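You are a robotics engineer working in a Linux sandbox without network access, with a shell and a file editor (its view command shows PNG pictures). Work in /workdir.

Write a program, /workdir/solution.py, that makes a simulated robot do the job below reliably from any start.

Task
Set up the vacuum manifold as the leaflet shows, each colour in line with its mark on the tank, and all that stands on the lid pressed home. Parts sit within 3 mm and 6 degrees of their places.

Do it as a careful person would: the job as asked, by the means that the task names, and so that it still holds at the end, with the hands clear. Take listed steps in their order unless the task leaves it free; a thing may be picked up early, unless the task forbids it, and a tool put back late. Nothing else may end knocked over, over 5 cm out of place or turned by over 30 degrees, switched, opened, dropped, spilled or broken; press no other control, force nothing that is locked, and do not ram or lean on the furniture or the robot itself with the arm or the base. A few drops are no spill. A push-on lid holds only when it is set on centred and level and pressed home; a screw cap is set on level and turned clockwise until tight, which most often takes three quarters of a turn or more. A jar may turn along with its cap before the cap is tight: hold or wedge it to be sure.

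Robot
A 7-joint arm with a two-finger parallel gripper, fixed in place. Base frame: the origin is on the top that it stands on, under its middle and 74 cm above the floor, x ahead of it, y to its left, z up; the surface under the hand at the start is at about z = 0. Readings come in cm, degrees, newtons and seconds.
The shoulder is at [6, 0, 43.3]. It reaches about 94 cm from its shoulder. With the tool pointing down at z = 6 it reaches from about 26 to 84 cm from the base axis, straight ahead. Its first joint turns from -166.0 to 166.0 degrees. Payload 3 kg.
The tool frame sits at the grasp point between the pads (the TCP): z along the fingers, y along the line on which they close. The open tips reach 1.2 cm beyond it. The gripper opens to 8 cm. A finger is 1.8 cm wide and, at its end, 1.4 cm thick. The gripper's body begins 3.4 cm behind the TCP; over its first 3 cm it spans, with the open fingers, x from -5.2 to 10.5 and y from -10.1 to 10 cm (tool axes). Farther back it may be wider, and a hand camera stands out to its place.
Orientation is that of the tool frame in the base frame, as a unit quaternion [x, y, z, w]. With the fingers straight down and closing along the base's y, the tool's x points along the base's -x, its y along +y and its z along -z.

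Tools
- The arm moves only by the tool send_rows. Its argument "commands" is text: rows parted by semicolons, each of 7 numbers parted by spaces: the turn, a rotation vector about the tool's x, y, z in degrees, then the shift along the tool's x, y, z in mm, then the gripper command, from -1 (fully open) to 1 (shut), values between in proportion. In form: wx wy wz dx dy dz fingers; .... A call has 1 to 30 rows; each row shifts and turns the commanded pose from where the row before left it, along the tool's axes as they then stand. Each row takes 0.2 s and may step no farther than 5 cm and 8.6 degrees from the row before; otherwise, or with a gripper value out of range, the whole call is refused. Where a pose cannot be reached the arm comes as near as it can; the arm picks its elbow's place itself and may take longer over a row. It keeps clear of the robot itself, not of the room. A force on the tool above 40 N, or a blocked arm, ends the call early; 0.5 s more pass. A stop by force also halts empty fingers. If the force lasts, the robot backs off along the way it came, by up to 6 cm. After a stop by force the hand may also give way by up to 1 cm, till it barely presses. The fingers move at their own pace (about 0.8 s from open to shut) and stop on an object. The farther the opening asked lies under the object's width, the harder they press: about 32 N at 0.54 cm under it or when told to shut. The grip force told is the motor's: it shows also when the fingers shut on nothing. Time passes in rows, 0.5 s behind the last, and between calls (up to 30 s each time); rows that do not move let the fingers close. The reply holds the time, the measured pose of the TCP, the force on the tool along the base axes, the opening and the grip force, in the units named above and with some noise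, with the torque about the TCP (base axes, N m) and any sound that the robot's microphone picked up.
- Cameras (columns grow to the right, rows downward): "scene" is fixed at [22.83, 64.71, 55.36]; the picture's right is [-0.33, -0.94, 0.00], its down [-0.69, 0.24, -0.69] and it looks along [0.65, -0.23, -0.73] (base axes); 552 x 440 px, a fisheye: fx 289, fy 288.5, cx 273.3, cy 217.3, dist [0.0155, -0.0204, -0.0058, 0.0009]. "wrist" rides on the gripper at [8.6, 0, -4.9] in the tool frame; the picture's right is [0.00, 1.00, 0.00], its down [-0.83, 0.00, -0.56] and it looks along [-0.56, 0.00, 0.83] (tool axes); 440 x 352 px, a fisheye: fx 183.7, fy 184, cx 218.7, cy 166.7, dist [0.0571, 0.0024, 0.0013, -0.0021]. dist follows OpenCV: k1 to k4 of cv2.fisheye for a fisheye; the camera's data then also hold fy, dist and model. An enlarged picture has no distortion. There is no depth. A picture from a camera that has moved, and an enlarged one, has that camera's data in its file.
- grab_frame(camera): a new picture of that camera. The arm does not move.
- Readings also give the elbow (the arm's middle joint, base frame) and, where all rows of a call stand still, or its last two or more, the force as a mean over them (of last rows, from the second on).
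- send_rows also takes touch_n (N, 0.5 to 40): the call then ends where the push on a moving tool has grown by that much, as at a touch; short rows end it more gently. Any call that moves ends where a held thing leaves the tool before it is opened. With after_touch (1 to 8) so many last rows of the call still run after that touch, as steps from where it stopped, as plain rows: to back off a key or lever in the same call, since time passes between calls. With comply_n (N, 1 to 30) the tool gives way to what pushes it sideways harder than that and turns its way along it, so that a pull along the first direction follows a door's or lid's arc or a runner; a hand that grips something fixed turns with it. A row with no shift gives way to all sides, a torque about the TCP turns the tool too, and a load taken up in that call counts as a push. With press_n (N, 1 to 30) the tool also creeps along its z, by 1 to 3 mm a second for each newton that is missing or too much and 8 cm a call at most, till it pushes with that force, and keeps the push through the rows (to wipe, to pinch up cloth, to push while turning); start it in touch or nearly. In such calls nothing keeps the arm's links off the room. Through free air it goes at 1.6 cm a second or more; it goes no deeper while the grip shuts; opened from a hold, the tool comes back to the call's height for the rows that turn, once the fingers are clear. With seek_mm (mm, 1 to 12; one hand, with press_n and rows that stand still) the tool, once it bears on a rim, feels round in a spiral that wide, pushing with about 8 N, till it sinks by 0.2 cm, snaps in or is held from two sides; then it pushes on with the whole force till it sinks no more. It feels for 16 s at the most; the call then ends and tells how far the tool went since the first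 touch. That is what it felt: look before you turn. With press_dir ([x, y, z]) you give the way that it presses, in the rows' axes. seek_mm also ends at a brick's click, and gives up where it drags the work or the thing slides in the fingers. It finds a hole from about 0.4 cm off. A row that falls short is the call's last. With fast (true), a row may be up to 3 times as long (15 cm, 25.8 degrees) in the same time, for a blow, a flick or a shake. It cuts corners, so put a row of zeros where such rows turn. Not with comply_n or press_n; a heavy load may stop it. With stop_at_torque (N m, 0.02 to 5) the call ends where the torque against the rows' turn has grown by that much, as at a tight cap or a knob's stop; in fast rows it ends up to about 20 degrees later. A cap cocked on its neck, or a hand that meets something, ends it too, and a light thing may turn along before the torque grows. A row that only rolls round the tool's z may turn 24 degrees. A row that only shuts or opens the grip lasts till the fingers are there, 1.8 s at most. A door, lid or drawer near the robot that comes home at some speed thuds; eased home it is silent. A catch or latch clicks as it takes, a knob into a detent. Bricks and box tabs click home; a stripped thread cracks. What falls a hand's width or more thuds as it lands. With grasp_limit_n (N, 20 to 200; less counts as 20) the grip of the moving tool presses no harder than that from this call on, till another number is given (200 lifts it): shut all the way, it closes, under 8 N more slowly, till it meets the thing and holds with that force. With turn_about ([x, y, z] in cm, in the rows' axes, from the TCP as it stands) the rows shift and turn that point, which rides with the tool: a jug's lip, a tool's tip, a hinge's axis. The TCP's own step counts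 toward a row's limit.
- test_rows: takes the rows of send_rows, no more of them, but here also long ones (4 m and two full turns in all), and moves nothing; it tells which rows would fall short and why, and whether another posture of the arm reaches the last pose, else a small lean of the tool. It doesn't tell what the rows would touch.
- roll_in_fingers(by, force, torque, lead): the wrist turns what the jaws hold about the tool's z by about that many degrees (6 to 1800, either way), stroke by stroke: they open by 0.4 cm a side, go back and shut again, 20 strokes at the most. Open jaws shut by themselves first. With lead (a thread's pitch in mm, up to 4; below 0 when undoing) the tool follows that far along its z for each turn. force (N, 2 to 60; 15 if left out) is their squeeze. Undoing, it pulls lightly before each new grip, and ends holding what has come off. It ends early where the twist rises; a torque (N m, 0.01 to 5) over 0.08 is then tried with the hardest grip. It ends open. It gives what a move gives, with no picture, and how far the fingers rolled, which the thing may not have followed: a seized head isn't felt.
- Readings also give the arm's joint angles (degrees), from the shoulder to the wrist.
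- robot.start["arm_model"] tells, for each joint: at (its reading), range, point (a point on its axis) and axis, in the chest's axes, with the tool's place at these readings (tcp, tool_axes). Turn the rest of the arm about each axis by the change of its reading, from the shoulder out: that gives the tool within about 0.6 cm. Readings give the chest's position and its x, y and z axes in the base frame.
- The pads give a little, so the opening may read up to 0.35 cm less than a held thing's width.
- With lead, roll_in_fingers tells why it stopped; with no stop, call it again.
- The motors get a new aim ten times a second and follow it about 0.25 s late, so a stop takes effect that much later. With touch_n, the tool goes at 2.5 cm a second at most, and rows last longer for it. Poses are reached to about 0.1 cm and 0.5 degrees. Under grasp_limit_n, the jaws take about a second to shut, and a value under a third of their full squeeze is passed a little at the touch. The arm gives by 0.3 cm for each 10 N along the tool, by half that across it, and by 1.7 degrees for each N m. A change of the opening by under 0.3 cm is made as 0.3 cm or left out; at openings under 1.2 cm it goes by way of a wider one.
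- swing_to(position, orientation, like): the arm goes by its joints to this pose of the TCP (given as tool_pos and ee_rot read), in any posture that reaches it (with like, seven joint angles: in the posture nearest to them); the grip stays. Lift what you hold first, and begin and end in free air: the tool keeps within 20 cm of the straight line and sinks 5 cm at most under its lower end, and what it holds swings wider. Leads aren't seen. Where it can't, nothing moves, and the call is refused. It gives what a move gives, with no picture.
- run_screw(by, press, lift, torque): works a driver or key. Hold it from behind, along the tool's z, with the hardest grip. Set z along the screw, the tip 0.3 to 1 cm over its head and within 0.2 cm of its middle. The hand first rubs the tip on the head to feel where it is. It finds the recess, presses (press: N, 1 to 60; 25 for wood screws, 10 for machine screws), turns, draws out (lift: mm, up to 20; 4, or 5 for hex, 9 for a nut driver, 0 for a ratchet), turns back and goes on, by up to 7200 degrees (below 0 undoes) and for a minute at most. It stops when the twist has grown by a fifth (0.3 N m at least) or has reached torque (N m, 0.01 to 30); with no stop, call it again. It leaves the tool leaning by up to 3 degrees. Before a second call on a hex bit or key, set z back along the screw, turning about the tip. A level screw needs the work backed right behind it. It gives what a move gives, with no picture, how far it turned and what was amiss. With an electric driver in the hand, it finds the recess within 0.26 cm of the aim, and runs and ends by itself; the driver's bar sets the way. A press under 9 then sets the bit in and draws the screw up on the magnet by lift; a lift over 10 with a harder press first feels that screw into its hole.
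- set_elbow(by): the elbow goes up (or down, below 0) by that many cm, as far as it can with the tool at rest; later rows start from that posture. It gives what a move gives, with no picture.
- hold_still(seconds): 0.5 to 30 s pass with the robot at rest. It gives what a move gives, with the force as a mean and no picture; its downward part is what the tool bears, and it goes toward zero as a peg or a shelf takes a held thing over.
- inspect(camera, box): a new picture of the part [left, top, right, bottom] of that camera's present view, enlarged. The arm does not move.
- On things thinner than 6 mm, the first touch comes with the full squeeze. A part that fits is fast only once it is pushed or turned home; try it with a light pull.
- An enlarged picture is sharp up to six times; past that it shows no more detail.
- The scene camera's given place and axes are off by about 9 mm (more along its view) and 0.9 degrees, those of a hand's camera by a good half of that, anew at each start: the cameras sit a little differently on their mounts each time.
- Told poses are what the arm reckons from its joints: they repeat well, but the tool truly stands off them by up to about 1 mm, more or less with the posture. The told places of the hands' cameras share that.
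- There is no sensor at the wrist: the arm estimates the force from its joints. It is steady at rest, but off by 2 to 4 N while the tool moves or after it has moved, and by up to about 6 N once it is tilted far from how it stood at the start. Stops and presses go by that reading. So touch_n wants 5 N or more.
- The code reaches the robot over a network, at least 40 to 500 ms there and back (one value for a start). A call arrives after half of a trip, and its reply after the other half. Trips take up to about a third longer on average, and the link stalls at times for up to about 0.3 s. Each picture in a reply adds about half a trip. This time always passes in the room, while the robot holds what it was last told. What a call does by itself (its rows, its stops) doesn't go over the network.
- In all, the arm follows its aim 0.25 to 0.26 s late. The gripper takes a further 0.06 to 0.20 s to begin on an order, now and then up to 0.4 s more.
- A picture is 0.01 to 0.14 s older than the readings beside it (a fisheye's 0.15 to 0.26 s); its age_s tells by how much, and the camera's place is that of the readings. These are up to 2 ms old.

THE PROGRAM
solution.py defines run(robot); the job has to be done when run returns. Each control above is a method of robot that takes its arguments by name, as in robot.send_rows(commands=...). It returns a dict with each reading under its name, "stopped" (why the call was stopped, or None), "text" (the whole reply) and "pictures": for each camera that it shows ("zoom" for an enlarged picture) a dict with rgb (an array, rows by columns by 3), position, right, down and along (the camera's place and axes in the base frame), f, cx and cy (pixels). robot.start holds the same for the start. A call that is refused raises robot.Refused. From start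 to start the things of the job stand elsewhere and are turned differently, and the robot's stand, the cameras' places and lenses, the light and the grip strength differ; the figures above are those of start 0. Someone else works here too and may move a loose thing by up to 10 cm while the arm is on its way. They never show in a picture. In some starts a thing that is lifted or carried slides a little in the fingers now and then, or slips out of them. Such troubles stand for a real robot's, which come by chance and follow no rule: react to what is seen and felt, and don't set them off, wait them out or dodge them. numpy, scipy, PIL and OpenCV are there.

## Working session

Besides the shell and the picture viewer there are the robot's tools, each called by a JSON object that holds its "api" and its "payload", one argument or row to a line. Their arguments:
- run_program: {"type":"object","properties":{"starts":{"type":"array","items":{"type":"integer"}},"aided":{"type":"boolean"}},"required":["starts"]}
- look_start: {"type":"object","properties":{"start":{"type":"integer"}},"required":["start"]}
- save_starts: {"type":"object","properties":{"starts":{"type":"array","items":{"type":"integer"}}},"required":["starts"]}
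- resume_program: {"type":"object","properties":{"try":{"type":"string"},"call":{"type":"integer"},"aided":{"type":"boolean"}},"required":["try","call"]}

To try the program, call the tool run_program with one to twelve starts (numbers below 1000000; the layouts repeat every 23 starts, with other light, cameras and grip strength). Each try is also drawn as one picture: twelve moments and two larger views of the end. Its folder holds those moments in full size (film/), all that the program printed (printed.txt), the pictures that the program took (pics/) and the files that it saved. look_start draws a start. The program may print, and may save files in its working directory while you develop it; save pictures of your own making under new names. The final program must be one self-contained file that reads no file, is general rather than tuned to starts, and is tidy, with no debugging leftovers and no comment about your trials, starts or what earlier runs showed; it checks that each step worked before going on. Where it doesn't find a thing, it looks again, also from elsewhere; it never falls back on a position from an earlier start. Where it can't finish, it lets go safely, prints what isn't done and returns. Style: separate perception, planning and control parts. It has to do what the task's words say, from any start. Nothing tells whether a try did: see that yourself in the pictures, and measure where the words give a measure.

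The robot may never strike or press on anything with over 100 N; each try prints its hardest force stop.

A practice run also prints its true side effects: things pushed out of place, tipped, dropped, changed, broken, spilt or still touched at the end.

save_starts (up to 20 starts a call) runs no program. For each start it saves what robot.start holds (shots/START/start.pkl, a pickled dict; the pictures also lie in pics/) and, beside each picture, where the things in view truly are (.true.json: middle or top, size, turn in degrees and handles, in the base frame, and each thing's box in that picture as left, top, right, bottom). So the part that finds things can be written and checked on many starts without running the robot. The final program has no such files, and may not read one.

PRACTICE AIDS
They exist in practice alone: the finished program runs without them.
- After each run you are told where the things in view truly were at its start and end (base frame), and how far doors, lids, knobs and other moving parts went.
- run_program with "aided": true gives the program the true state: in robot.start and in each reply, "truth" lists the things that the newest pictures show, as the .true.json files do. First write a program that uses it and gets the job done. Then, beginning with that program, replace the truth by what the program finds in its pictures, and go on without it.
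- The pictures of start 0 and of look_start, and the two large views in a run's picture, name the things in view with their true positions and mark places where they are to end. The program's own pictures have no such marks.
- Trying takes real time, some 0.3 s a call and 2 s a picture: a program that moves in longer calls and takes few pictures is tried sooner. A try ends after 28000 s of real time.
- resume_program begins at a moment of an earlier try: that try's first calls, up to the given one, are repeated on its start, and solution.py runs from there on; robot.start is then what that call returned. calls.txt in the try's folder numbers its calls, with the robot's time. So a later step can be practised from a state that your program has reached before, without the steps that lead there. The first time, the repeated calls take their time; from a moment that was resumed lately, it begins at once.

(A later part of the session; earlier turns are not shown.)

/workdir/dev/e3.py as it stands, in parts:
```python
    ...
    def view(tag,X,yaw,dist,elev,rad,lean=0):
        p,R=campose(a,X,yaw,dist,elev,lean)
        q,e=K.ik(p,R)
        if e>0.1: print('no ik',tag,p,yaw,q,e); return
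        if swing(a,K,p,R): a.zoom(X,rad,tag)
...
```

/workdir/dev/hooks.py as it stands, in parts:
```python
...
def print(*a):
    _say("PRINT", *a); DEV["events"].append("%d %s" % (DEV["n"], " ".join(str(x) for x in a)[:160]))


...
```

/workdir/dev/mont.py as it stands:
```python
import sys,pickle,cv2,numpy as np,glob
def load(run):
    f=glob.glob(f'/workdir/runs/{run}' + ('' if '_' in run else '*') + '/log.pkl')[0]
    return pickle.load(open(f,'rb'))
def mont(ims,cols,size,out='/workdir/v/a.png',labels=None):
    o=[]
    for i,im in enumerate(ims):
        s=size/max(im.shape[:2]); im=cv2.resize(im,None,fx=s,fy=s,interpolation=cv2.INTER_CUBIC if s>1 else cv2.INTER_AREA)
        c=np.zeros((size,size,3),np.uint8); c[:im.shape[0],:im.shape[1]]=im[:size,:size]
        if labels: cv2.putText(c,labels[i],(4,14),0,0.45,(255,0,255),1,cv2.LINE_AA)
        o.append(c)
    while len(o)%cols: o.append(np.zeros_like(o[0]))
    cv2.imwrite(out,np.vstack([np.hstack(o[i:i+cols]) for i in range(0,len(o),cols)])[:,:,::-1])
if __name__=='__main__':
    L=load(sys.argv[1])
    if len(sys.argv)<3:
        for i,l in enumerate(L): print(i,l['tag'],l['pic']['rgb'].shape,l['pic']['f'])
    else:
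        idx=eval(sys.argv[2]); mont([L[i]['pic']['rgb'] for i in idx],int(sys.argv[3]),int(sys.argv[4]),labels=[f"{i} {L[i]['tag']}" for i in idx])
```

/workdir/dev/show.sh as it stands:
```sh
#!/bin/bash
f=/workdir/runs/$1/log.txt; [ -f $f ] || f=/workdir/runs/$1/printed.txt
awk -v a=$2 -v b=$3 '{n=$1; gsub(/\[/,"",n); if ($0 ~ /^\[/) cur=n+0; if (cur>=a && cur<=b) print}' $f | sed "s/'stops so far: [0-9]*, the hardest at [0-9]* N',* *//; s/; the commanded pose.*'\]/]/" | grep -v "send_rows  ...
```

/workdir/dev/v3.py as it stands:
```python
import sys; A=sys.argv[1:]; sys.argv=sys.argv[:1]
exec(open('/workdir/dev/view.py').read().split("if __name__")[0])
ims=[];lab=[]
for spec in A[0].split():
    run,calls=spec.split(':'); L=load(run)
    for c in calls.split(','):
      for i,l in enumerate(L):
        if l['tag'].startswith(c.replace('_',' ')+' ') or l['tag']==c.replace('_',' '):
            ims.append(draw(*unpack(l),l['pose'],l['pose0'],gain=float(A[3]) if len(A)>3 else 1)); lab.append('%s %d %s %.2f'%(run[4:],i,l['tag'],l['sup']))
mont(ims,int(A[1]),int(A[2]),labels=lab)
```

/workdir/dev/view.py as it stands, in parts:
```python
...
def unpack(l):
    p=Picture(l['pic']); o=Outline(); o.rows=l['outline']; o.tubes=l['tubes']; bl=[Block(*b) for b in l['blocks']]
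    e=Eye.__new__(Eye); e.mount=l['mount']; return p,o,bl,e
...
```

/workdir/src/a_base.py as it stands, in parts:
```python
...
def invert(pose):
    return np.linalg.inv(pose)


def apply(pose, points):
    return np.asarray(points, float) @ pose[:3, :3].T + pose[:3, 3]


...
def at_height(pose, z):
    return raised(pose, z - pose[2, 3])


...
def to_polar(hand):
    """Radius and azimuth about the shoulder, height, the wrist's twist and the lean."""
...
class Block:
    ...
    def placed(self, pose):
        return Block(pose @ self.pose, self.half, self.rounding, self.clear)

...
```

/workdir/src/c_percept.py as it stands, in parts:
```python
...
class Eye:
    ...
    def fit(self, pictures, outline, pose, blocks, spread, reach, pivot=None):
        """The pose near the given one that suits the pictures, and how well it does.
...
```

{"api": "run_program", "payload": {
  "starts": [5,8,13,14],
  "aided": true
}}

```text
start 5: the program ran to its end; ended at 1083 s after 683 calls; force stops 0; side effects: none; picture: runs/014_start5/film.png
truly, at the start (base frame, cm): manifold tank middle [50.0, 25.9, 4.3], turned -148.0 degrees; vial carrier middle [70.1, 45.7, 3.2], turned -130.0 degrees; manifold lid middle [30.4, 0.7, 1.9], turned -128.0 degrees; red vial middle [59.5, 52.2, 3.3], turned -148.0 degrees; yellow vial middle [68.0, 57.4, 3.3], turned -148.0 degrees; green vial middle [55.2, 49.5, 3.3], turned -148.0 degrees; blue vial middle [63.7, 54.8, 3.3], turned -148.0 degrees; red tap middle [60.7, 59.7, 2.9], turned -148.0 degrees; red cartridge middle [24.1, 21.2, 4.3], turned -134.0 degrees; yellow tap middle [52.2, 54.4, 2.9], turned -148.0 degrees; yellow cartridge middle [31.1, 28.4, 4.3], turned -134.0 degrees; green tap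 middle [64.9, 62.3, 2.9], turned -148.0 degrees; green cartridge middle [27.6, 24.8, 4.3], turned -134.0 degrees; blue tap middle [56.4, 57.1, 2.9], turned -148.0 degrees; blue cartridge middle [34.6, 32.0, 4.3], turned -134.0 degrees; black stopper middle [30.7, 35.8, 2.3], turned -134.0 degrees
truly, at the end (base frame, cm): manifold tank middle [50.2, 25.7, 4.3], turned -148.0 degrees; vial carrier middle [51.2, 26.2, 4.4], turned -149.0 degrees; manifold lid middle [51.2, 26.2, 9.9], turned -148.0 degrees; red tap middle [56.9, 30.0, 11.7], turned -149.0 degrees; red cartridge middle [24.1, 21.2, 4.3], turned -134.0 degrees; yellow tap middle [54.2, 28.3, 11.7], turned -149.0 degrees; yellow cartridge middle [31.1, 28.4, 4.3], turned -134.0 degrees; green tap middle [48.0, 24.6, 11.7], turned -147.0 degrees; green cartridge middle [27.6, 24.8, 4.3], turned -134.0 degrees; blue tap middle [45.3, 22.9, 11.7], turned -136.0 degrees; blue cartridge middle [34.6, 32.0, 4.3], turned -134.0 degrees; black stopper middle [59.8, 31.5, 11.1], turned 168.0 degrees; black stopper middle [42.7, 21.0, 11.1], turned 134.0 degrees; vacuum gauge middle [51.2, 26.2, 12.6], turned -110.0 degrees; leaflet middle [68.5, 14.6, 13.3], turned -140.0 degrees; cartridge holder middle [27.4, 28.5, 0.9], turned -134.0 degrees
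snaps 7 events 54

start 8: the program ran to its end; ended at 646 s after 462 calls; force stops 0; side effects: none; picture: runs/014_start8/film.png
truly, at the start (base frame, cm): manifold tank middle [23.3, -51.4, 4.3], turned 134.0 degrees; vial carrier middle [46.7, -67.0, 3.2], turned 117.0 degrees; manifold lid middle [4.2, -29.4, 1.9], turned 140.0 degrees; red vial middle [47.4, -48.8, 3.3], turned 119.0 degrees; yellow vial middle [52.3, -57.5, 3.3], turned 119.0 degrees; green vial middle [44.9, -44.4, 3.3], turned 119.0 degrees; blue vial middle [49.9, -53.1, 3.3], turned 119.0 degrees; red tap middle [54.9, -50.3, 2.9], turned 119.0 degrees; red cartridge middle [13.3, -22.8, 4.3], turned 129.0 degrees; yellow tap middle [50.0, -41.6, 2.9], turned 119.0 degrees; yellow cartridge middle [19.6, -30.5, 4.3], turned 129.0 degrees; green tap middle [57.4, -54.6, 2.9], turned 119.0 degrees; green cartridge middle [16.4, -26.7, 4.3], turned 129.0 degrees; blue tap middle [52.4, -45.9, 2.9], turned 119.0 degrees; blue cartridge middle [22.8, -34.4, 4.3], turned 129.0 degrees; black stopper middle [27.0, -30.9, 2.3], turned 129.0 degrees
truly, at the end (base frame, cm): manifold tank middle [23.3, -51.5, 4.3], turned 134.0 degrees; manifold lid middle [24.1, -52.1, 9.9], turned 134.0 degrees; red tap middle [29.1, -56.9, 11.7], turned 123.0 degrees; red cartridge middle [13.3, -22.8, 4.3], turned 129.0 degrees; yellow tap middle [50.0, -41.6, 2.9], turned 119.0 degrees; yellow cartridge middle [19.6, -30.5, 4.3], turned 129.0 degrees; green tap middle [57.4, -54.6, 2.9], turned 119.0 degrees; green cartridge middle [16.4, -26.7, 4.3], turned 129.0 degrees; blue tap middle [52.4, -45.9, 2.9], turned 119.0 degrees; blue cartridge middle [22.8, -34.4, 4.3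], turned 129.0 degrees; black stopper middle [31.0, -59.4, 11.1], turned 89.0 degrees; black stopper middle [17.2, -44.9, 11.1], turned 58.0 degrees; vacuum gauge middle [24.1, -52.1, 12.6], turned 171.0 degrees; vial holder middle [51.0, -49.6, 0.9], turned 119.0 degrees; leaflet middle [13.4, -73.6, 13.3], turned 134.0 degrees
snaps 4 events 22

start 13: the program ran to its end; ended at 632 s after 424 calls; force stops 0; side effects: none; picture: runs/014_start13/film.png
truly, at the start (base frame, cm): manifold tank middle [48.8, 23.9, 4.3], turned -135.0 degrees; vial carrier middle [69.8, 46.3, 3.2], turned -129.0 degrees; manifold lid middle [29.3, 3.2, 1.9], turned -137.0 degrees; red vial middle [49.0, 43.2, 3.3], turned -147.0 degrees; yellow vial middle [57.4, 48.6, 3.3], turned -147.0 degrees; green vial middle [44.8, 40.5, 3.3], turned -147.0 degrees; blue vial middle [53.2, 45.9, 3.3], turned -147.0 degrees; red tap middle [50.0, 50.8, 2.9], turned -147.0 degrees; red cartridge middle [22.5, 17.3, 4.3], turned -145.0 degrees; yellow tap middle [41.6, 45.4, 2.9], turned -147.0 degrees; yellow cartridge middle [30.7, 23.0, 4.3], turned -145.0 degrees; green tap middle [54.2, 53.5, 2.9], turned -147.0 degrees; green cartridge middle [26.6, 20.2, 4.3], turned -145.0 degrees; blue tap middle [45.8, 48.1, 2.9], turned -147.0 degrees; blue cartridge middle [34.8, 25.9, 4.3], turned -145.0 degrees; black stopper middle [31.6, 30.4, 2.3], turned -145.0 degrees
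truly, at the end (base frame, cm): manifold tank middle [48.8, 23.9, 4.3], turned -135.0 degrees; vial carrier middle [49.3, 24.6, 4.4], turned -135.0 degrees; manifold lid middle [49.4, 24.7, 9.9], turned -135.0 degrees; red tap middle [53.9, 29.7, 11.7], turned -129.0 degrees; red cartridge middle [22.5, 17.3, 4.3], turned -145.0 degrees; yellow tap middle [36.1, 42.1, 1.4], turned -34.0 degrees; yellow cartridge middle [30.7, 23.0, 4.3], turned -145.0 degrees; green tap middle [54.2, 53.5, 2.9], turned -147.0 degrees; green cartridge middle [26.6, 20.2, 4.3], turned -145.0 degrees; blue tap middle [45.8, 48.1, 2.9], turned -147.0 degrees; blue cartridge middle [34.8, 25.9, 4.3], turned -145.0 degrees; black stopper middle [56.4, 31.8, 11.1], turned -180.0 degrees; black stopper middle [42.3, 17.6, 11.1], turned 149.0 degrees; vacuum gauge middle [49.4, 24.7, 12.6], turned -95.0 degrees; vial holder middle [49.6, 46.9, 0.9], turned -147.0 degrees; cartridge holder middle [27.1, 23.8, 0.9], turned -145.0 degrees
snaps 4 events 23

start 14: the program ran to its end; ended at 1079 s after 637 calls; force stops 0; side effects: none; picture: runs/014_start14/film.png
truly, at the start (base frame, cm): manifold tank middle [33.1, -41.6, 4.3], turned 129.0 degrees; vial carrier middle [50.9, -62.4, 3.2], turned 132.0 degrees; manifold lid middle [6.2, -25.6, 1.9], turned 149.0 degrees; red vial middle [60.3, -50.6, 3.3], turned 151.0 degrees; yellow vial middle [69.0, -55.4, 3.3], turned 151.0 degrees; green vial middle [55.9, -48.1, 3.3], turned 151.0 degrees; blue vial middle [64.7, -53.0, 3.3], turned 151.0 degrees; red tap middle [67.5, -47.9, 2.9], turned 151.0 degrees; red cartridge middle [24.4, -13.1, 4.3], turned 129.0 degrees; yellow tap middle [58.7, -43.1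, 2.9], turned 151.0 degrees; yellow cartridge middle [30.6, -20.9, 4.3], turned 129.0 degrees; green tap middle [71.9, -50.4, 2.9], turned 151.0 degrees; green cartridge middle [27.5, -17.0, 4.3], turned 129.0 degrees; blue tap middle [63.1, -45.5, 2.9], turned 151.0 degrees; blue cartridge middle [33.8, -24.8, 4.3], turned 129.0 degrees; vacuum gauge middle [29.6, -10.8, 2.6], turned 129.0 degrees
truly, at the end (base frame, cm): manifold tank middle [33.1, -41.7, 4.3], turned 129.0 degrees; manifold lid middle [33.6, -42.5, 9.9], turned 129.0 degrees; red tap middle [38.1, -47.6, 11.7], turned 129.0 degrees; red cartridge middle [37.9, -47.7, 16.1], turned -96.0 degrees; yellow tap middle [36.1, -45.1, 11.7], turned 129.0 degrees; yellow cartridge middle [35.8, -45.3, 16.1], turned 128.0 degrees; green tap middle [31.5, -39.5, 11.7], turned 129.0 degrees; green cartridge middle [31.3, -39.7, 16.1], turned 129.0 degrees; blue tap middle [29.5, -37.0, 11.7], turned 139.0 degrees; blue cartridge middle [29.3, -37.2, 16.1], turned 148.0 degrees; black stopper middle [39.9, -50.2, 11.1], turned 85.0 degrees; black stopper middle [27.3, -34.7, 11.1], turned 54.0 degrees; vacuum gauge middle [33.6, -42.5, 12.6], turned 171.0 degrees; leaflet middle [24.3, -66.0, 13.3], turned 150.0 degrees; cartridge holder middle [31.2, -17.2, 0.9], turned 129.0 degrees
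snaps 11 events 30
```

```bash
cd /workdir; for s in 8 13; do echo "== $s"; cut -c1-170 runs/014_start$s/events.txt; done; n=$(grep "GRASP gauge" runs/014_start8/log.txt | head -1 | sed 's/^\[\([0-9]*\).*/\1/'); dev/show.sh 014_start8 $((n+10)) $((n+48)) 200
```

```text
== 8
123 Trying again: the tank is not where it was.
149 askew gauge 180.0
168 twist gauge -178.4
208 twist gauge -123.3
242 twist gauge -85.7
270 twist gauge -56.8
332 askew red tap -10.7
349 twist red tap 10.5
363 Trying again: it does not show which way the red tap points.
366    TRUE turn red tap [-0.05 -0.01  0.04] yaw 2.5 tilt 0/0.0
366 twist red tap 13.2
380 Trying again: it does not show which way the red tap points.
383 twist red tap 13.1
397 twist red tap 10.9
411 Trying again: it does not show which way the red tap points.
414 Trying again: it does not show which way the red tap points.
417 twist red tap 10.7
431 Trying again: it does not show which way the red tap points.
434 twist red tap 10.7
448 twist red tap 11.1
462 Trying again: it does not show which way the red tap points.
462 Not done: the red tap could not be put in its place
== 13
39    TRUE held carrier [0.02 0.09 0.29] yaw -0.1 tilt 0/0.2
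39 slid carrier [ 0.01  0.04 -0.27  0.13 -0.24  0.09]
128    TRUE held lid [-0.09  0.03  0.53] yaw 0.2 tilt 0/0.3
128 slid lid [-0.04  0.04 -0.57  0.15  0.11 -0.12]
140 askew gauge 180.0
160 twist gauge -179.3
200 twist gauge -124.4
233 twist gauge -86.3
259 twist gauge -58.3
323 askew red tap -10.7
341 twist red tap 11.4
356    TRUE turn red tap [0.25 0.28 0.04] yaw 70.0 tilt 0/0.0
356 twist red tap 79.8
363 heard: pop [14.0, 34.0, 15.8, 121.9, -20.5, 26.4, -12.5]
369 heard: pop [13.9, 34.2, 16.1, 121.6, -20.1, 26.8, -13.2]
375 heard: pop [14.2, 34.0, 15.8, 121.8, -19.9, 26.9, -12.7]
384 twist red tap -61.3
391 heard: pop [21.9, 32.8, 8.6, 122.4, -10.6, 25.2, 23.3]
398 heard: pop [22.1, 33.0, 8.5, 122.3, -10.2, 25.7, 23.3]
406 twist red tap -6.6
424 heard: thud [31.8, 18.5, 20.0, 120.8, -9.0, 42.5, 25.1]
424 stopped in row 10: the held thing left the tool [31.8, 18.5, 20.0, 120.8, -9.0, 42.5, 25.1]
424 Not done: it slipped out of the fingers
[153 236]    fit locate lid sup 0.75 n 205 [-0.05 -0.07 -0.04  0.   -0.    0.15]
[155 238]    fit locate lid sup 0.73 n 388 [ 0.    0.01 -0.02  0.   -0.    0.02]
[156 238]    fit locate_held gauge sup 0.58 n 22 [ 0.01  0.02 -0.01 -0.22 -0.92 -0.03]
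[156 238]    lower gauge home [ 24.03 -52.2   13.95]
[158 242]       ~  ['stopped in row 10: TOUCH'] [24.05, -52.26, 14.11] F [-1.9, 0.3, 1.7] op 3.87
[158 242]    LOWERED gauge True [ 0.02 -0.06  0.16] [-1.9, 0.3, 1.7]
[159 243]       ~ 20 ['heard: snap'] [24.01, -52.21, 13.97] F [-1.2, 4.2, 19.5] op 3.87
[160 245]       ~ 2 [] [24.01, -52.18, 13.98] F [-0.9, 2.4, -0.2] op 3.87
[163 248]    fit stands_right gauge sup 0.73 n 27 [ 0.01 -0.03  0.07 -0.5  -0.84  0.  ]
[167 252]    fit locate lid sup 0.63 n 192 [-0.01  0.   -0.04  0.    0.   -0.09]
[168 252]    fit read_turn gauge sup 0.92 n 24 [-0.01 -0.01  0.    0.   -0.    1.38]
[168 252] TURN gauge 178.4
[168 252] EVENT twist gauge -178.4
[171 259]    fit locate lid sup 0.67 n 206 [ 0.04 -0.04 -0.05  0.    0.    0.04]
[176 268]       ~ 20 [] [24.01, -52.24, 13.85] F [0.2, 3.8, 21.7] op 3.9
[177 269]       ~ 2 [] [24.01, -52.24, 13.85] F [0.2, 1.7, 1.3] op 3.9
[182 278]       ~ 20 [] [24.05, -52.05, 13.86] F [-1.2, 1.8, 21.1] op 3.87
[183 279]       ~ 2 [] [24.05, -52.06, 13.86] F [-0.9, 0.1, 1.1] op 3.87
[188 287]       ~ 20 [] [24.01, -52.16, 13.83] F [-2.0, 1.2, 19.1] op 3.9
[189 289]       ~ 2 [] [24.05, -52.11, 13.83] F [-2.9, 1.3, 3.6] op 3.9
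```

```bash
cd /workdir; export OMP_NUM_THREADS=1 OPENBLAS_NUM_THREADS=1; grep -v "^    \[" runs/013_start9/printed.txt | sed "s/('manifold ', \[[^)]*), //g" | head -5;  grep "^    \[" runs/013_start9/printed.txt | head -4; for s in 5 8 13 14; do echo "== $s"; grep -A1 "TURN .* tap" runs/014_start$s/log.txt | grep -v "^--" | sed 's/EVENT//' | awk '/TURN/{printf "%s %s %s", $1,$4,$6; next} /TRUE/{for(i=1;i<=NF;i++) if($i=="yaw") printf " err %s", $(i+1)} {printf " | "}'; echo; done; python3 dev/v3.py "014_start8:349,363,366,380 014_start13:341,356,384,406" 4 330 1.3
```

```text
seated [('red tap', [59.4, -5.3, 11.7], -173.0, 0)] heading 6.4
twist -4 [('red tap', [59.4, -5.3, 11.7], -174.0, 0)] heading 2.9
twist -8 [('red tap', [59.4, -5.3, 11.7], -174.0, 0)] heading -5.3
twist -12 [('red tap', [59.4, -5.3, 11.7], -174.0, 0)] heading -17.5
pressed [('red tap', [59.4, -5.3, 11.7], -173.0, 0)] heading -17.6
    ['torque: [-0.02, -0.08, 0.16]'] [59.45, -5.57, 13.64] [1.6, -0.8, 1.8]
    ['torque: [-0.03, 0.05, -0.05]'] [59.41, -5.56, 13.65] [0.0, 0.8, 2.9]
    ['torque: [0.06, 0.09, 0.09]'] [59.45, -5.54, 13.65] [2.7, -1.4, 1.8]
    ['torque: [0.0, 0.19, 0.06]'] [59.45, -5.55, 13.64] [-2.2, -0.5, 20.4]
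== 5
[350 red -10.9 err 0.3 | [365 red -12.2 err 1.2 | [381 red -8.2 err -2.7 | [397 red -5.4 err 0.5 | [434 yellow -7.8 err 0.9 | [450 yellow -6.2 err -0.7 | [466 yellow -4.8 err -2.1 | [482 yellow -6.0 err -0.9 | [519 green 168.6 err -3.5 | [557 green 5.1 err -0.1 | [571 green 1.2 err -0.2 | [594 blue 149.9 err 0.1 | [634 blue 68.6 err 0.2 | [666 blue 19.7 err -0.3 | 
== 8
[349 red -10.5 err -0.7 | [366 red -13.2 err 2.5 | [383 red -13.1 err 2.0 | [397 red -10.9 err -0.3 | [417 red -10.7 err -0.6 | [434 red -10.7 err -0.3 | [448 red -11.1 err 0.2 | 
== 13
[341 red -11.4 err 1.4 | [356 red -79.8 err 70.0 | [384 red 61.3 err 1.1 | [406 red 6.6 err -0.5 | 
== 14
[349 red -13.1 err 3.0 | [363 red 0.2 err 0.3 | [386 yellow -5.9 err 0.2 | [401 yellow -0.8 err 1.1 | [424 green -13.8 err -0.0 | [440 green -5.1 err 1.3 | [460 green -0.9 err 1.1 | [489 blue 23.8 err 0.3 | [505 blue 6.5 err 3.7 | [521 blue 7.9 err 2.4 | [537 blue 8.5 err 1.6 | 
```

View /workdir/v/a.png

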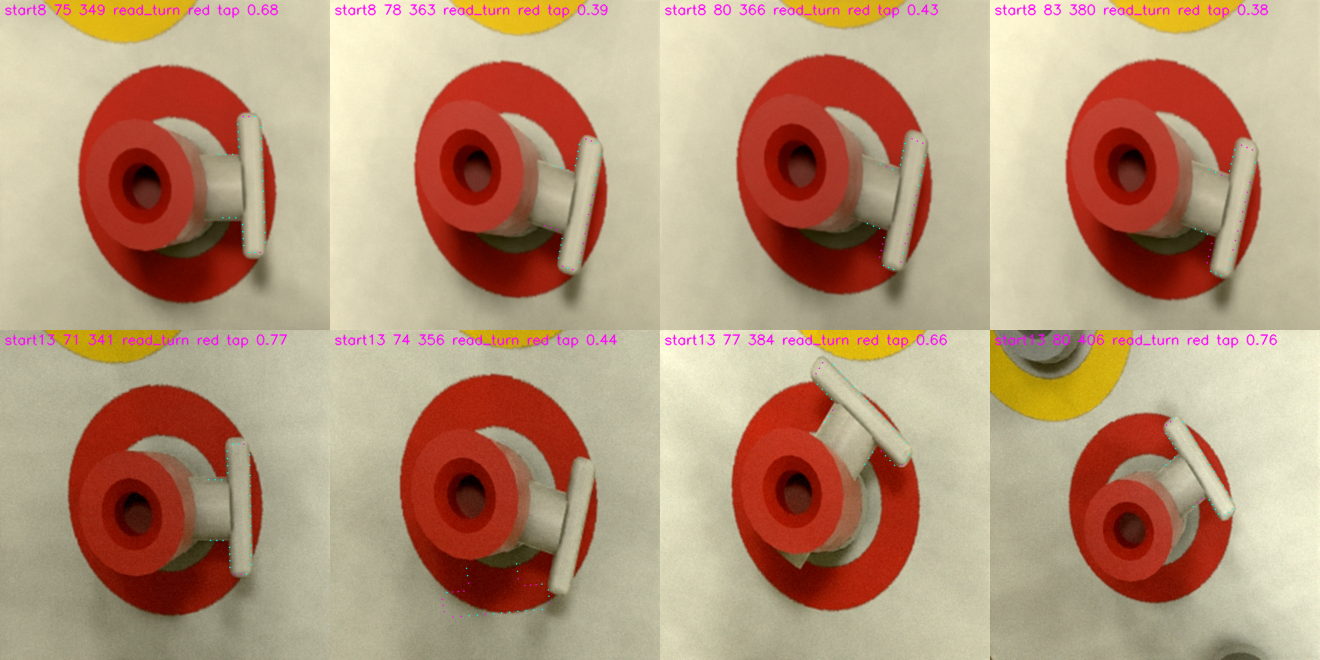

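```bash
cd /workdir; for s in 5 8 13 14; do echo "== $s"; grep -h "LOWERED" runs/014_start$s/log.txt | awk '{printf "%s:%s ", $4, $0 ~ /True/ ? "" : "FAIL"; match($0,/\[[^]]*\] \[/); split(substr($0,index($0,"e [")+3),a,/[] ]+/); k=(a[1]=="")?4:3; printf "%s ", a[k]}'; echo; grep -B1 "LOWERED" runs/014_start$s/log.txt | grep -c snap; grep -v "twist\|askew\|TRUE turn\|pop\|which way" runs/014_start$s/events.txt | cut -c1-150; done; n=$(grep "GRASP red cart" runs/014_start14/log.txt | head -1 | sed 's/^\[\([0-9]*\).*/\1/'); dev/show.sh 014_start14 $n 700 150 | grep -v "fit \|TRUE"; dev/show.sh 014_start13 419 430 200
```

```text
== 5
carrier: 0.04 vial: 0.05 vial: -0. vial: 0.13 vial: -0.01 lid: -0.06 gauge: 0.26 stopper: 0.03 stopper: 0.16 tap: 0.1 tap: 0.13 tap: 0.1 tap: -0.05 
0
83 not right yellow vial  0.31 n 23 [-0.07 -0.03 -0.05  0.27  1.49  0.  ]
86 not right yellow vial  0.00 n 0 [0. 0. 0. 0. 0. 0.]
124 Trying again: the lid is not where it was.
301 sought stopper True [-0.37 -0.24  0.03]
306    TRUE seated stopper [ 0.38 -0.01  0.04] yaw 0.7 tilt 0/0.0
319 slid stopper [-0.05  0.03  0.22  0.35 -0.11  0.06]
582    TRUE held blue tap [0.03 0.01 0.01] yaw -11.5 tilt 1/0.2
585 sought tap True [-0.14  0.38 -0.05]
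590    TRUE seated blue tap [-0.11 -0.36  0.09] yaw -15.2 tilt 0/0.0
683 Not done: the blue tap could not be put in its place
== 8
carrier: 0.05 vial: 0.1 vial: 0.04 vial: 0.06 vial: 0.01 lid: -0.03 gauge: 0.16 stopper: -0.01 stopper: -0. tap: 0.11 
0
123 Trying again: the tank is not where it was.
462 Not done: the red tap could not be put in its place
== 13
carrier: 0.04 vial: 0.1 vial: 0.01 vial: 0.06 vial: 0.03 lid: -0.01 gauge: 0.18 stopper: 0.05 stopper: -0.04 tap: 0.06 
0
39    TRUE held carrier [0.02 0.09 0.29] yaw -0.1 tilt 0/0.2
39 slid carrier [ 0.01  0.04 -0.27  0.13 -0.24  0.09]
128    TRUE held lid [-0.09  0.03  0.53] yaw 0.2 tilt 0/0.3
128 slid lid [-0.04  0.04 -0.57  0.15  0.11 -0.12]
424 heard: thud [31.8, 18.5, 20.0, 120.8, -9.0, 42.5, 25.1]
424 stopped in row 10: the held thing left the tool [31.8, 18.5, 20.0, 120.8, -9.0, 42.5, 25.1]
424 Not done: it slipped out of the fingers
== 14
carrier: 0.06 vial: 0.06 vial: 0.12 vial: 0.08 vial: 0.05 lid: -0.05 gauge: 0.22 stopper: -0.06 stopper: 0.03 tap: 0.06 tap: 0.11 tap: 0.09 tap: 0.02 cartridge: -0.04 cartridge: -0.02 cartridge: -0.04 cartridge: -0.04 
4
75    TRUE held-after yellow vial [-0.11  0.    0.02] yaw 0.1 tilt 0/2.5
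75 slid yellow vial [-0.28 -0.    0.06  0.19  2.6   0.27]
78 sought vial True [-0.57  0.34  0.12]
[548 902] GRASP red cartridge [  22.52  -35.49    6.55 -209.08    8.  ] ways 16 17
[564 950]    lower cartridge home [ 37.85 -47.84  18.43]
[566 955]       ~  ['heard: snap', 'stopped in row 10: TOUCH'] [37.88, -47.86, 18.39] F [-1.2, 0.8, -0.6] op 1.56
[566 955]    LOWERED cartridge True [ 0.03 -0.02 -0.04] [-1.2, 0.8, -0.6]
[567 957]       ~ 20 [] [37.84, -47.84, 18.37] F [0.2, 1.8, 20.8] op 1.56
[568 959]       ~ 2 [] [37.84, -47.86, 18.38] F [2.4, 0.0, 1.1] op 1.56
[571 962] GRASP yellow cartridge [ 32.29 -40.39   6.55  10.82  -0.  ] ways 11 11
[585 987]    lower cartridge home [ 35.84 -45.26  18.43]
[587 992]       ~  ['heard: snap', 'stopped in row 10: TOUCH'] [35.86, -45.3, 18.41] F [0.6, 0.0, 0.7] op 1.56
[587 992]    LOWERED cartridge True [ 0.02 -0.04 -0.02] [0.6, 0.0, 0.7]
[588 994]       ~ 20 [] [35.83, -45.28, 18.38] F [-1.0, 1.8, 20.5] op 1.56
[589 996]       ~ 2 [] [35.86, -45.31, 18.4] F [-0.6, -0.3, 1.5] op 1.56
[592 999] GRASP green cartridge [ 27.4  -38.38   6.57  12.99  -4.  ] ways 13 13
[606 1026]    lower cartridge home [ 31.26 -39.66  18.4 ]
[608 1031]       ~  ['heard: snap', 'stopped in row 10: TOUCH'] [31.32, -39.68, 18.36] F [0.1, -3.3, -0.3] op 1.56
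[608 1031]    LOWERED cartridge True [ 0.06 -0.02 -0.04] [0.1, -3.3, -0.3]
[609 1033]       ~ 20 [] [31.3, -39.69, 18.33] F [0.7, -0.9, 20.8] op 1.56
[610 1034]       ~ 2 [] [31.3, -39.71, 18.35] F [3.8, -2.0, 0.9] op 1.56
[613 1038] GRASP blue cartridge [ 37.22 -41.81   6.56  24.55  -0.01] ways 11 11
[627 1062]    lower cartridge home [ 29.33 -37.29  18.48]
[629 1067]       ~  ['heard: snap', 'stopped in row 10: TOUCH'] [29.36, -37.3, 18.44] F [1.2, -0.6, 0.8] op 1.48
[629 1067]    LOWERED cartridge True [ 0.03 -0.01 -0.04] [1.2, -0.6, 0.8]
[630 1069]       ~ 20 [] [29.35, -37.32, 18.4] F [1.4, -0.3, 20.8] op 1.48
[631 1071]       ~ 2 [] [29.33, -37.29, 18.42] F [2.9, -2.8, 1.1] op 1.48
[637 1079] END tank [ 33.55 -42.55  -0.  ] 128.8
[637 1079] END cartridge tray [ 31.2  -17.21   0.08] 128.6
[637 1079] END vial tray [ 63.82 -49.43  -0.03] 150.7
[637 1079] cpu 36 wall 2420 snaps 11
[421 624]    fit locate vial tray sup 0.83 n 195 [ 0.02  0.07  0.08 -0.    0.    0.02]
[424 632]       ~  ['heard: thud', 'stopped in row 10: the held thing left the tool'] [41.96, 45.12, 27.08] F [1.0, 0.6, 1.9] op 0.0
[424 632] EVENT heard: thud [31.8, 18.5, 20.0, 120.8, -9.0, 42.5, 25.1]
[424 632] EVENT stopped in row 10: the held thing left the tool [31.8, 18.5, 20.0, 120.8, -9.0, 42.5, 25.1]
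[424 632] PRINT Not done: it slipped out of the fingers
[424 632] END tank [49.32 24.64 -0.05] -135.1
[424 632] END cartridge tray [27.12 23.82  0.02] -145.4
[424 632] END vial tray [49.64 46.76  0.08] -147.5
[424 632] cpu 24 wall 1495 snaps 4
```

View /workdir/runs/014_start13/film.png

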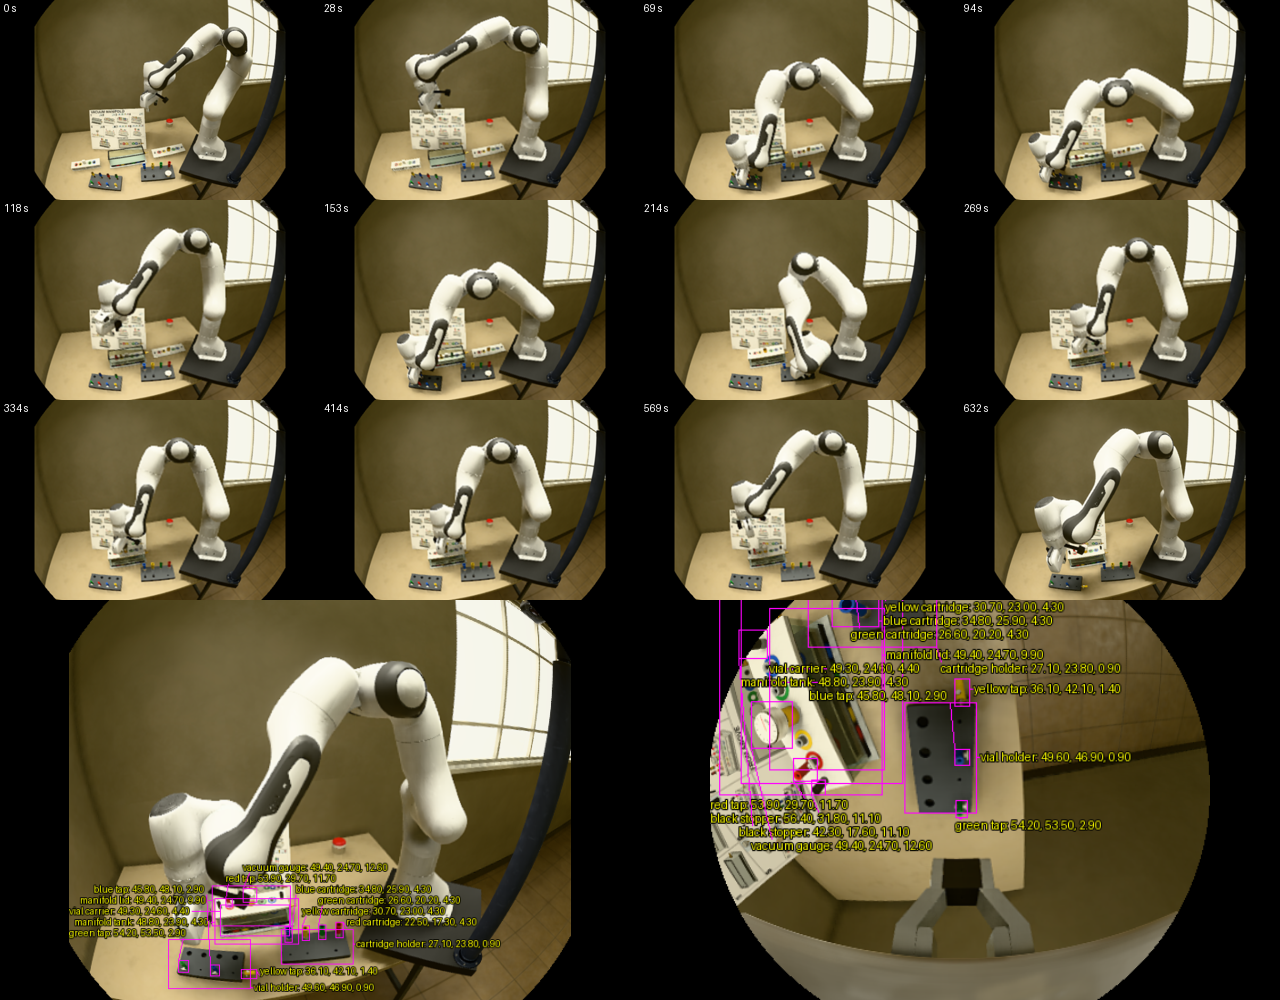

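```bash
cd /workdir; export OMP_NUM_THREADS=1 OPENBLAS_NUM_THREADS=1; dev/show.sh 014_start5 121 128 150;  dev/show.sh 014_start5 294 306 200; echo; dev/show.sh 014_start5 578 590 200 | grep -v TRUE; echo; dev/show.sh 014_start8 120 134 150; echo; dev/show.sh 014_start14 72 83 200 | grep -v TRUE; python3 dev/v3.py "014_start5:83,86,124,297 014_start8:121,123 014_start14:75 014_start5:319" 4 330 1.3
```

```text
[124 213]    fit locate lid sup 0.00 n 0 [0. 0. 0. 0. 0. 0.]
[124 213] PRINT Trying again: the lid is not where it was.
[128 219]    fit candidates lid sup 0.83 n 218 [-0.13 -0.   -0.01  0.    0.   -0.17]
[128 219] GRASP lid [  18.14    6.53    3.42 -211.39   12.  ] ways 19 21
[295 508]    fit locate lid sup 0.66 n 123 [-0.06  0.01 -0.05  0.   -0.   -0.15]
[297 510]    fit locate lid sup 0.64 n 226 [ 0.01  0.03 -0.   -0.    0.    0.16]
[298 510]    fit locate_held stopper sup 0.50 n 28 [ 0.02 -0.06 -0.17  0.1   0.29  0.05]
[298 510]    TRUE held stopper [-0.07  0.   -0.08] yaw -0.3 tilt 0/0.2
[298 510]    lower stopper home [59.68 31.58 12.16]
[300 514]       ~  ['stopped in row 6: TOUCH'] [59.65, 31.66, 12.6] F [1.4, -0.4, -0.1] op 1.18
[301 522]       ~ 10 ['the tool went since the first touch: [-0.25, -0.22, 0.03]', 'stopped in row 8: it sank and bears again, or is held from two sides'] [59.31, 31.34, 12.19] F [0.6, -0.1, -0.1] op 
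[301 522]    LOWERED stopper True [-0.37 -0.24  0.03] [0.6, -0.1, -0.1]
[301 522] EVENT sought stopper True [-0.37 -0.24  0.03]
[302 524]       ~ 20 ['heard: snap'] [59.34, 31.37, 12.0] F [0.2, 0.7, 19.6] op 1.18
[303 526]       ~ 2 [] [59.3, 31.37, 12.01] F [2.2, 1.0, 2.5] op 1.18
[306 529]    fit stands_right stopper sup 0.93 n 45 [ 0.27  0.32  0.15 -0.43  0.07  0.  ]
[306 529] EVENT    TRUE seated stopper [ 0.38 -0.01  0.04] yaw 0.7 tilt 0/0.0
[306 529] GRASP stopper [ 38.55  56.56   3.31 -64.44   0.  ] ways 13 13

[579 934]    fit locate lid sup 0.65 n 183 [-0.02 -0.1  -0.06  0.    0.    0.03]
[581 936]    fit locate lid sup 0.65 n 337 [-0.01 -0.02 -0.02  0.    0.    0.15]
[582 936]    fit locate_held blue tap sup 0.72 n 47 [ 0.06  0.02 -0.09 -0.07  1.99 -0.02]
[582 936]    lower tap home [45.49 22.57 13.59]
[584 940]       ~  ['stopped in row 5: TOUCH'] [45.48, 22.54, 14.12] F [1.0, 0.0, -1.0] op 1.22
[585 951]       ~ 10 ['the tool went since the first touch: [-0.02, 0.46, -0.02]', 'stopped in row 8: it sank and bears again, or is held from two sides'] [45.35, 22.95, 13.54] F [0.2, -1.4, 0.2] op 1
[585 951]    LOWERED tap True [-0.14  0.38 -0.05] [0.2, -1.4, 0.2]
[585 951] EVENT sought tap True [-0.14  0.38 -0.05]
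[586 953]       ~ 20 ['heard: snap'] [45.31, 22.9, 13.38] F [-0.9, -2.0, 22.2] op 1.18
[587 954]       ~ 2 [] [45.31, 22.9, 13.39] F [3.1, -0.2, 2.6] op 1.18
[590 958]    fit stands_right blue tap sup 0.78 n 47 [ 0.18  0.31  0.28 -0.05  0.7  -0.  ]

[121 184]    fit locate tank sup 0.92 n 135 [ 0.26 -0.01  0.    0.   -0.   -0.47]
[123 186]    fit locate tank sup 0.39 n 237 [-0.    0.    0.01 -0.   -0.    0.17]
[123 186] PRINT Trying again: the tank is not where it was.
[128 190]    fit candidates tank sup 0.29 n 42 [ 0.    0.03 -0.22 -0.   -0.   -0.6 ]
[132 195]    fit candidates tank sup 0.90 n 136 [-0.11 -0.16  0.13  0.   -0.    0.01]
[134 198]    fit locate tank sup 0.92 n 136 [ 0.06 -0.01  0.03  0.    0.   -0.06]

[72 132]    fit locate carrier sup 0.91 n 141 [-0.02 -0.    0.    0.   -0.    0.09]
[74 135]    fit locate carrier sup 0.87 n 243 [ 0.01  0.01  0.01  0.   -0.    0.01]
[75 135]    fit locate_held yellow vial sup 0.75 n 38 [ 0.01 -0.02 -0.04 -0.08  2.6  -0.32]
[75 135] EVENT slid yellow vial [-0.28 -0.    0.06  0.19  2.6   0.27]
[75 135]    lower vial home [ 36.28 -45.3    7.73]
[77 139]       ~  ['stopped in row 3: TOUCH'] [36.27, -45.29, 10.51] F [-0.2, -0.7, -1.2] op 1.47
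[78 144]       ~ 10 ['the tool went since the first touch: [-0.57, 0.36, -2.65]', 'stopped in row 8: it sank and bears again, or is held from two sides'] [35.71, -44.96, 7.85] F [1.5, -2.5, -1.1] op 1
[78 144]    LOWERED vial True [-0.57  0.34  0.12] [1.5, -2.5, -1.1]
[78 144] EVENT sought vial True [-0.57  0.34  0.12]
[81 148]    fit stands_right yellow vial sup 0.51 n 31 [-0.3  -0.11 -0.28  0.76  1.87 -0.  ]
[81 148] GRASP green vial [ 69.31 -44.01   6.29 -14.76   0.  ] ways 12 11
```

View /workdir/v/a.png

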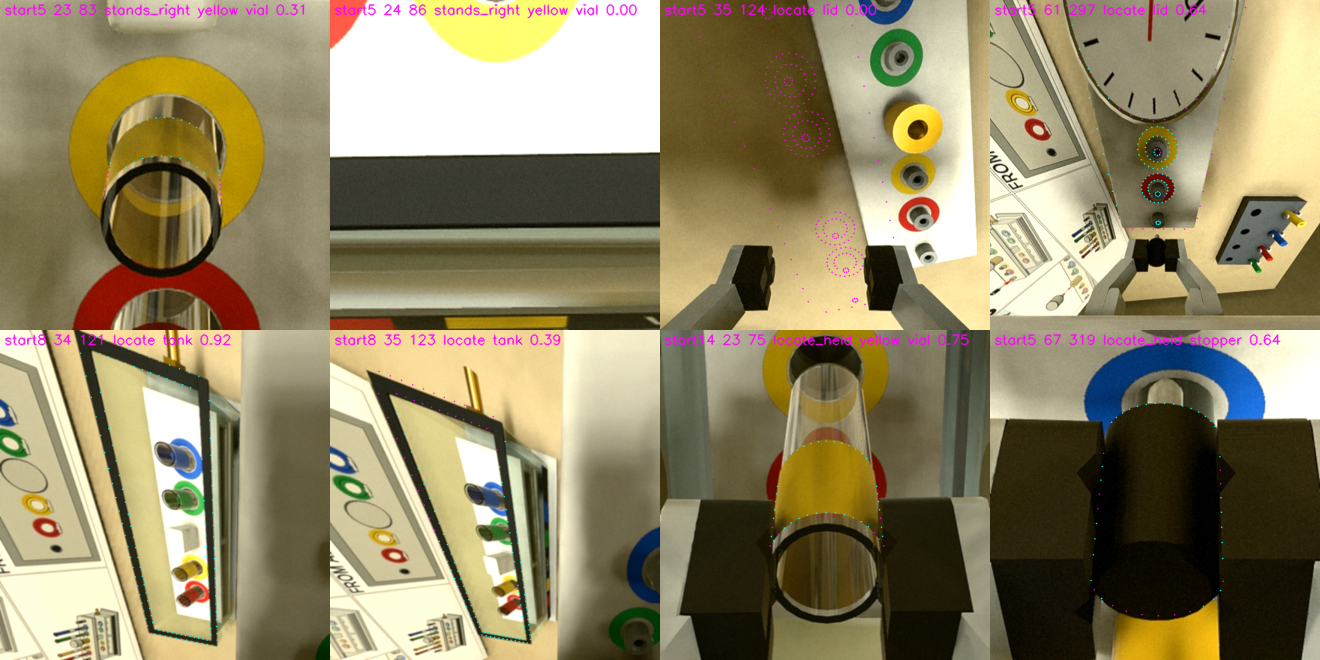

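```bash
cd /workdir; export OMP_NUM_THREADS=1 OPENBLAS_NUM_THREADS=1; cat > dev/t_tank.py <<'EOF'
import sys; sys.argv=sys.argv[:1]
exec(open('/workdir/dev/view.py').read().split("if __name__")[0])
for s in (5,8,13,14):
    L=load('014_start%d'%s); T=[l for l in L if 'locate tank' in l['tag']]
    for l in T:
        p,o,bl,e=unpack(l); t=[q for q in (l['truth']['things'] if isinstance(l['truth'],dict) else l['truth']) if 'tank' in q['name']][0]
        P=at_height(T[1]['pose'],0); out=[]
        for sp in ([1,1,.02,.01,.01,3],[1,1,.3,.01,.01,3]):
            q,f=e.fit([p],o,P,[b.placed(np.eye(4)) for b in bl[-l['nriders']:]],sp,.8); out.append('%s %.2f n%d'%(f.values[[0,1,2,5]],f.support,f.count))
        c=apply(invert(P),t['centre'])-[1.05,0,0]
        print(s,l['tag'][:4],'f %.0f'%p.data['f'],to_polar(l['hand'])[2:].round(),out,'true',c[:2])
EOF
python3 dev/t_tank.py
cat > dev/t_held.py <<'EOF'
import sys; sys.argv=sys.argv[:1]
exec(open('/workdir/dev/view.py').read().split("if __name__")[0])
def ortho(P):
    P=P.copy(); P[:3,:3]=Rotation.from_matrix(P[:3,:3]).as_matrix(); return P
CEN=dict(vial=(0,0,2.9),gauge=(0,0,1.85),stopper=(0,0,1.25),tap=(0,-.3,1.9),cartridge=(0,0,3.3)); R={}
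for run in sorted(glob.glob('runs/01[04]_*')):
    for l in load(run[5:]):
        k=l['name'].split()[-1] if l['name'] else ''
        if 'locate_held' not in l['tag'] or k not in CEN or abs(np.linalg.det(l['pose0'][:3,:3])-1)>.01: continue
        p,o,bl,e=unpack(l); P=ortho(l['pose0']); H=ortho(l['hand']); me=apply(P,CEN[k])
        c=[t for t in (l['truth']['things'] if isinstance(l['truth'],dict) else l['truth']) if k in t['name'] and np.linalg.norm(me-t['centre'])<1]
        if not c: continue
        tz=c[0]['centre'][2]-me[2]
        q1,f1=e.fit([p],o,P,bl,[.01,.01,.3,.03,.03,.03],.5,H); q2,f2=e.fit([p],o,P,bl,[.2,.03,.3,.3,5,1],.5,H)
        R.setdefault(k,[]).append([tz,(q1-P)[2,3],f1.support,f2.support])
for k,r in R.items():
    r=np.array(r); d=r[:,1]-r[:,0]; print(k,len(r),'dz mean %.2f sd %.2f max %.2f'%(d.mean(),d.std(),np.abs(d).max()),'sup1',np.percentile(r[:,2],[0,10,50]),'gain',np.percentile(r[:,3]-r[:,2],[50,90,100]),'sup2',np.percentile(r[:,3],[0,10,50]),'slid',r[np.abs(r[:,0])>.22].round(2).tolist())
EOF
python3 dev/t_held.py
```

```text
5 35 l f 194 [27. 15.  4.] ['[-0.02  0.01  0.    0.01] 0.86 n131', '[-0.02  0.01  0.    0.  ] 0.86 n131'] true [ 0.08 -0.07]
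5 37 l f 177 [21. 16.  4.] ['[ 0.01 -0.01  0.    0.01] 0.89 n135', '[ 0.01 -0.01  0.    0.01] 0.89 n135'] true [ 0.08 -0.07]
5 137  f 211 [  27. -150.   12.] ['[ 0.04 -0.06 -0.   -0.33] 0.81 n131', '[ 0.04 -0.05 -0.02 -0.33] 0.81 n131'] true [ 0.08 -0.07]
5 139  f 196 [  21. -149.   12.] ['[-0.05 -0.09  0.    0.06] 0.70 n93', '[-0.05 -0.1   0.01  0.06] 0.70 n93'] true [ 0.08 -0.07]
8 32 l f 186 [27. -8. -0.] ['[-0.01  0.   -0.    0.01] 0.92 n136', '[-0.01  0.02 -0.02  0.01] 0.92 n136'] true [-0.03 -0.08]
8 34 l f 168 [21. -8.  0.] ['[ 0.   -0.01  0.    0.01] 0.91 n136', '[ 0.   -0.05  0.03  0.03] 0.91 n136'] true [-0.03 -0.08]
8 121  f 282 [ 27. -23.   0.] ['[ 0.13 -0.03  0.   -0.54] 0.92 n135', '[ 0.13 -0.03  0.01 -0.54] 0.92 n135'] true [-0.03 -0.08]
8 123  f 179 [ 21. -23.   0.] ['[-0.01 -0.02  0.   -0.08] 0.77 n127', '[-0.01 -0.04  0.03 -0.07] 0.77 n127'] true [-0.03 -0.08]
8 134  f 285 [ 27. -23.  -0.] ['[ 0.   -0.02  0.   -0.03] 0.92 n136', '[ 0.01 -0.04  0.03 -0.03] 0.92 n136'] true [-0.03 -0.08]
8 136  f 181 [ 21. -24.   0.] ['[ 0.01  0.01  0.01 -0.09] 0.78 n128', '[ 0.01 -0.02  0.04 -0.08] 0.78 n128'] true [-0.03 -0.08]
13 35 l f 193 [27.  3.  4.] ['[-0.   -0.01 -0.    0.01] 0.88 n133', '[-0.    0.05 -0.1   0.02] 0.88 n133'] true [-0.1  -0.01]
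13 37 l f 175 [21.  3.  4.] ['[-0.    0.02 -0.    0.01] 0.89 n134', '[ 0.    0.06 -0.05  0.02] 0.88 n133'] true [-0.1  -0.01]
13 124  f 335 [ 27.   3. -12.] ['[ 0.02  0.02 -0.   -0.05] 0.91 n135', '[ 0.02  0.04 -0.03 -0.06] 0.91 n135'] true [-0.1  -0.01]
13 126  f 244 [ 21.   2. -12.] ['[ 0.02  0.05 -0.   -0.02] 0.86 n128', '[ 0.02  0.06 -0.01 -0.02] 0.86 n128'] true [-0.1  -0.01]
14 33 l f 188 [27. 12.  0.] ['[ 0.01 -0.   -0.01 -0.01] 0.92 n136', '[ 0.    0.07 -0.11 -0.01] 0.92 n136'] true [-0.03  0.06]
14 35 l f 170 [21. 12.  0.] ['[-0.   -0.01 -0.01  0.01] 0.89 n133', '[-0.    0.04 -0.06  0.  ] 0.89 n133'] true [-0.03  0.06]
14 126  f 360 [ 27.  27. -12.] ['[-0.03  0.01 -0.    0.01] 0.92 n68', '[-0.03  0.03 -0.04  0.02] 0.92 n68'] true [-0.03  0.06]
14 128  f 272 [ 21.  27. -12.] ['[-0.01 -0.01 -0.    0.01] 0.86 n130', '[-0.01  0.04 -0.05  0.02] 0.86 n130'] true [-0.03  0.06]
vial 64 dz mean 0.11 sd 0.05 max 0.24 sup1 [0.1  0.16 0.31] gain [0.23 0.38 0.55] sup2 [0.31 0.38 0.52] slid []
stopper 19 dz mean 0.08 sd 0.05 max 0.23 sup1 [0.13 0.17 0.5 ] gain [0.02 0.19 0.37] sup2 [0.23 0.38 0.5 ] slid []
tap 54 dz mean 0.10 sd 0.05 max 0.20 sup1 [0.11 0.21 0.38] gain [0.11 0.27 0.51] sup2 [0.24 0.35 0.52] slid []
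cartridge 48 dz mean 0.01 sd 0.07 max 0.17 sup1 [0.12 0.19 0.33] gain [0.19 0.4  0.47] sup2 [0.29 0.44 0.54] slid [[-0.36, -0.3, 0.13, 0.6]]
gauge 2 dz mean 0.12 sd 0.01 max 0.14 sup1 [0.39 0.39 0.4 ] gain [0.4  0.46 0.47] sup2 [0.71 0.73 0.79] slid []
```

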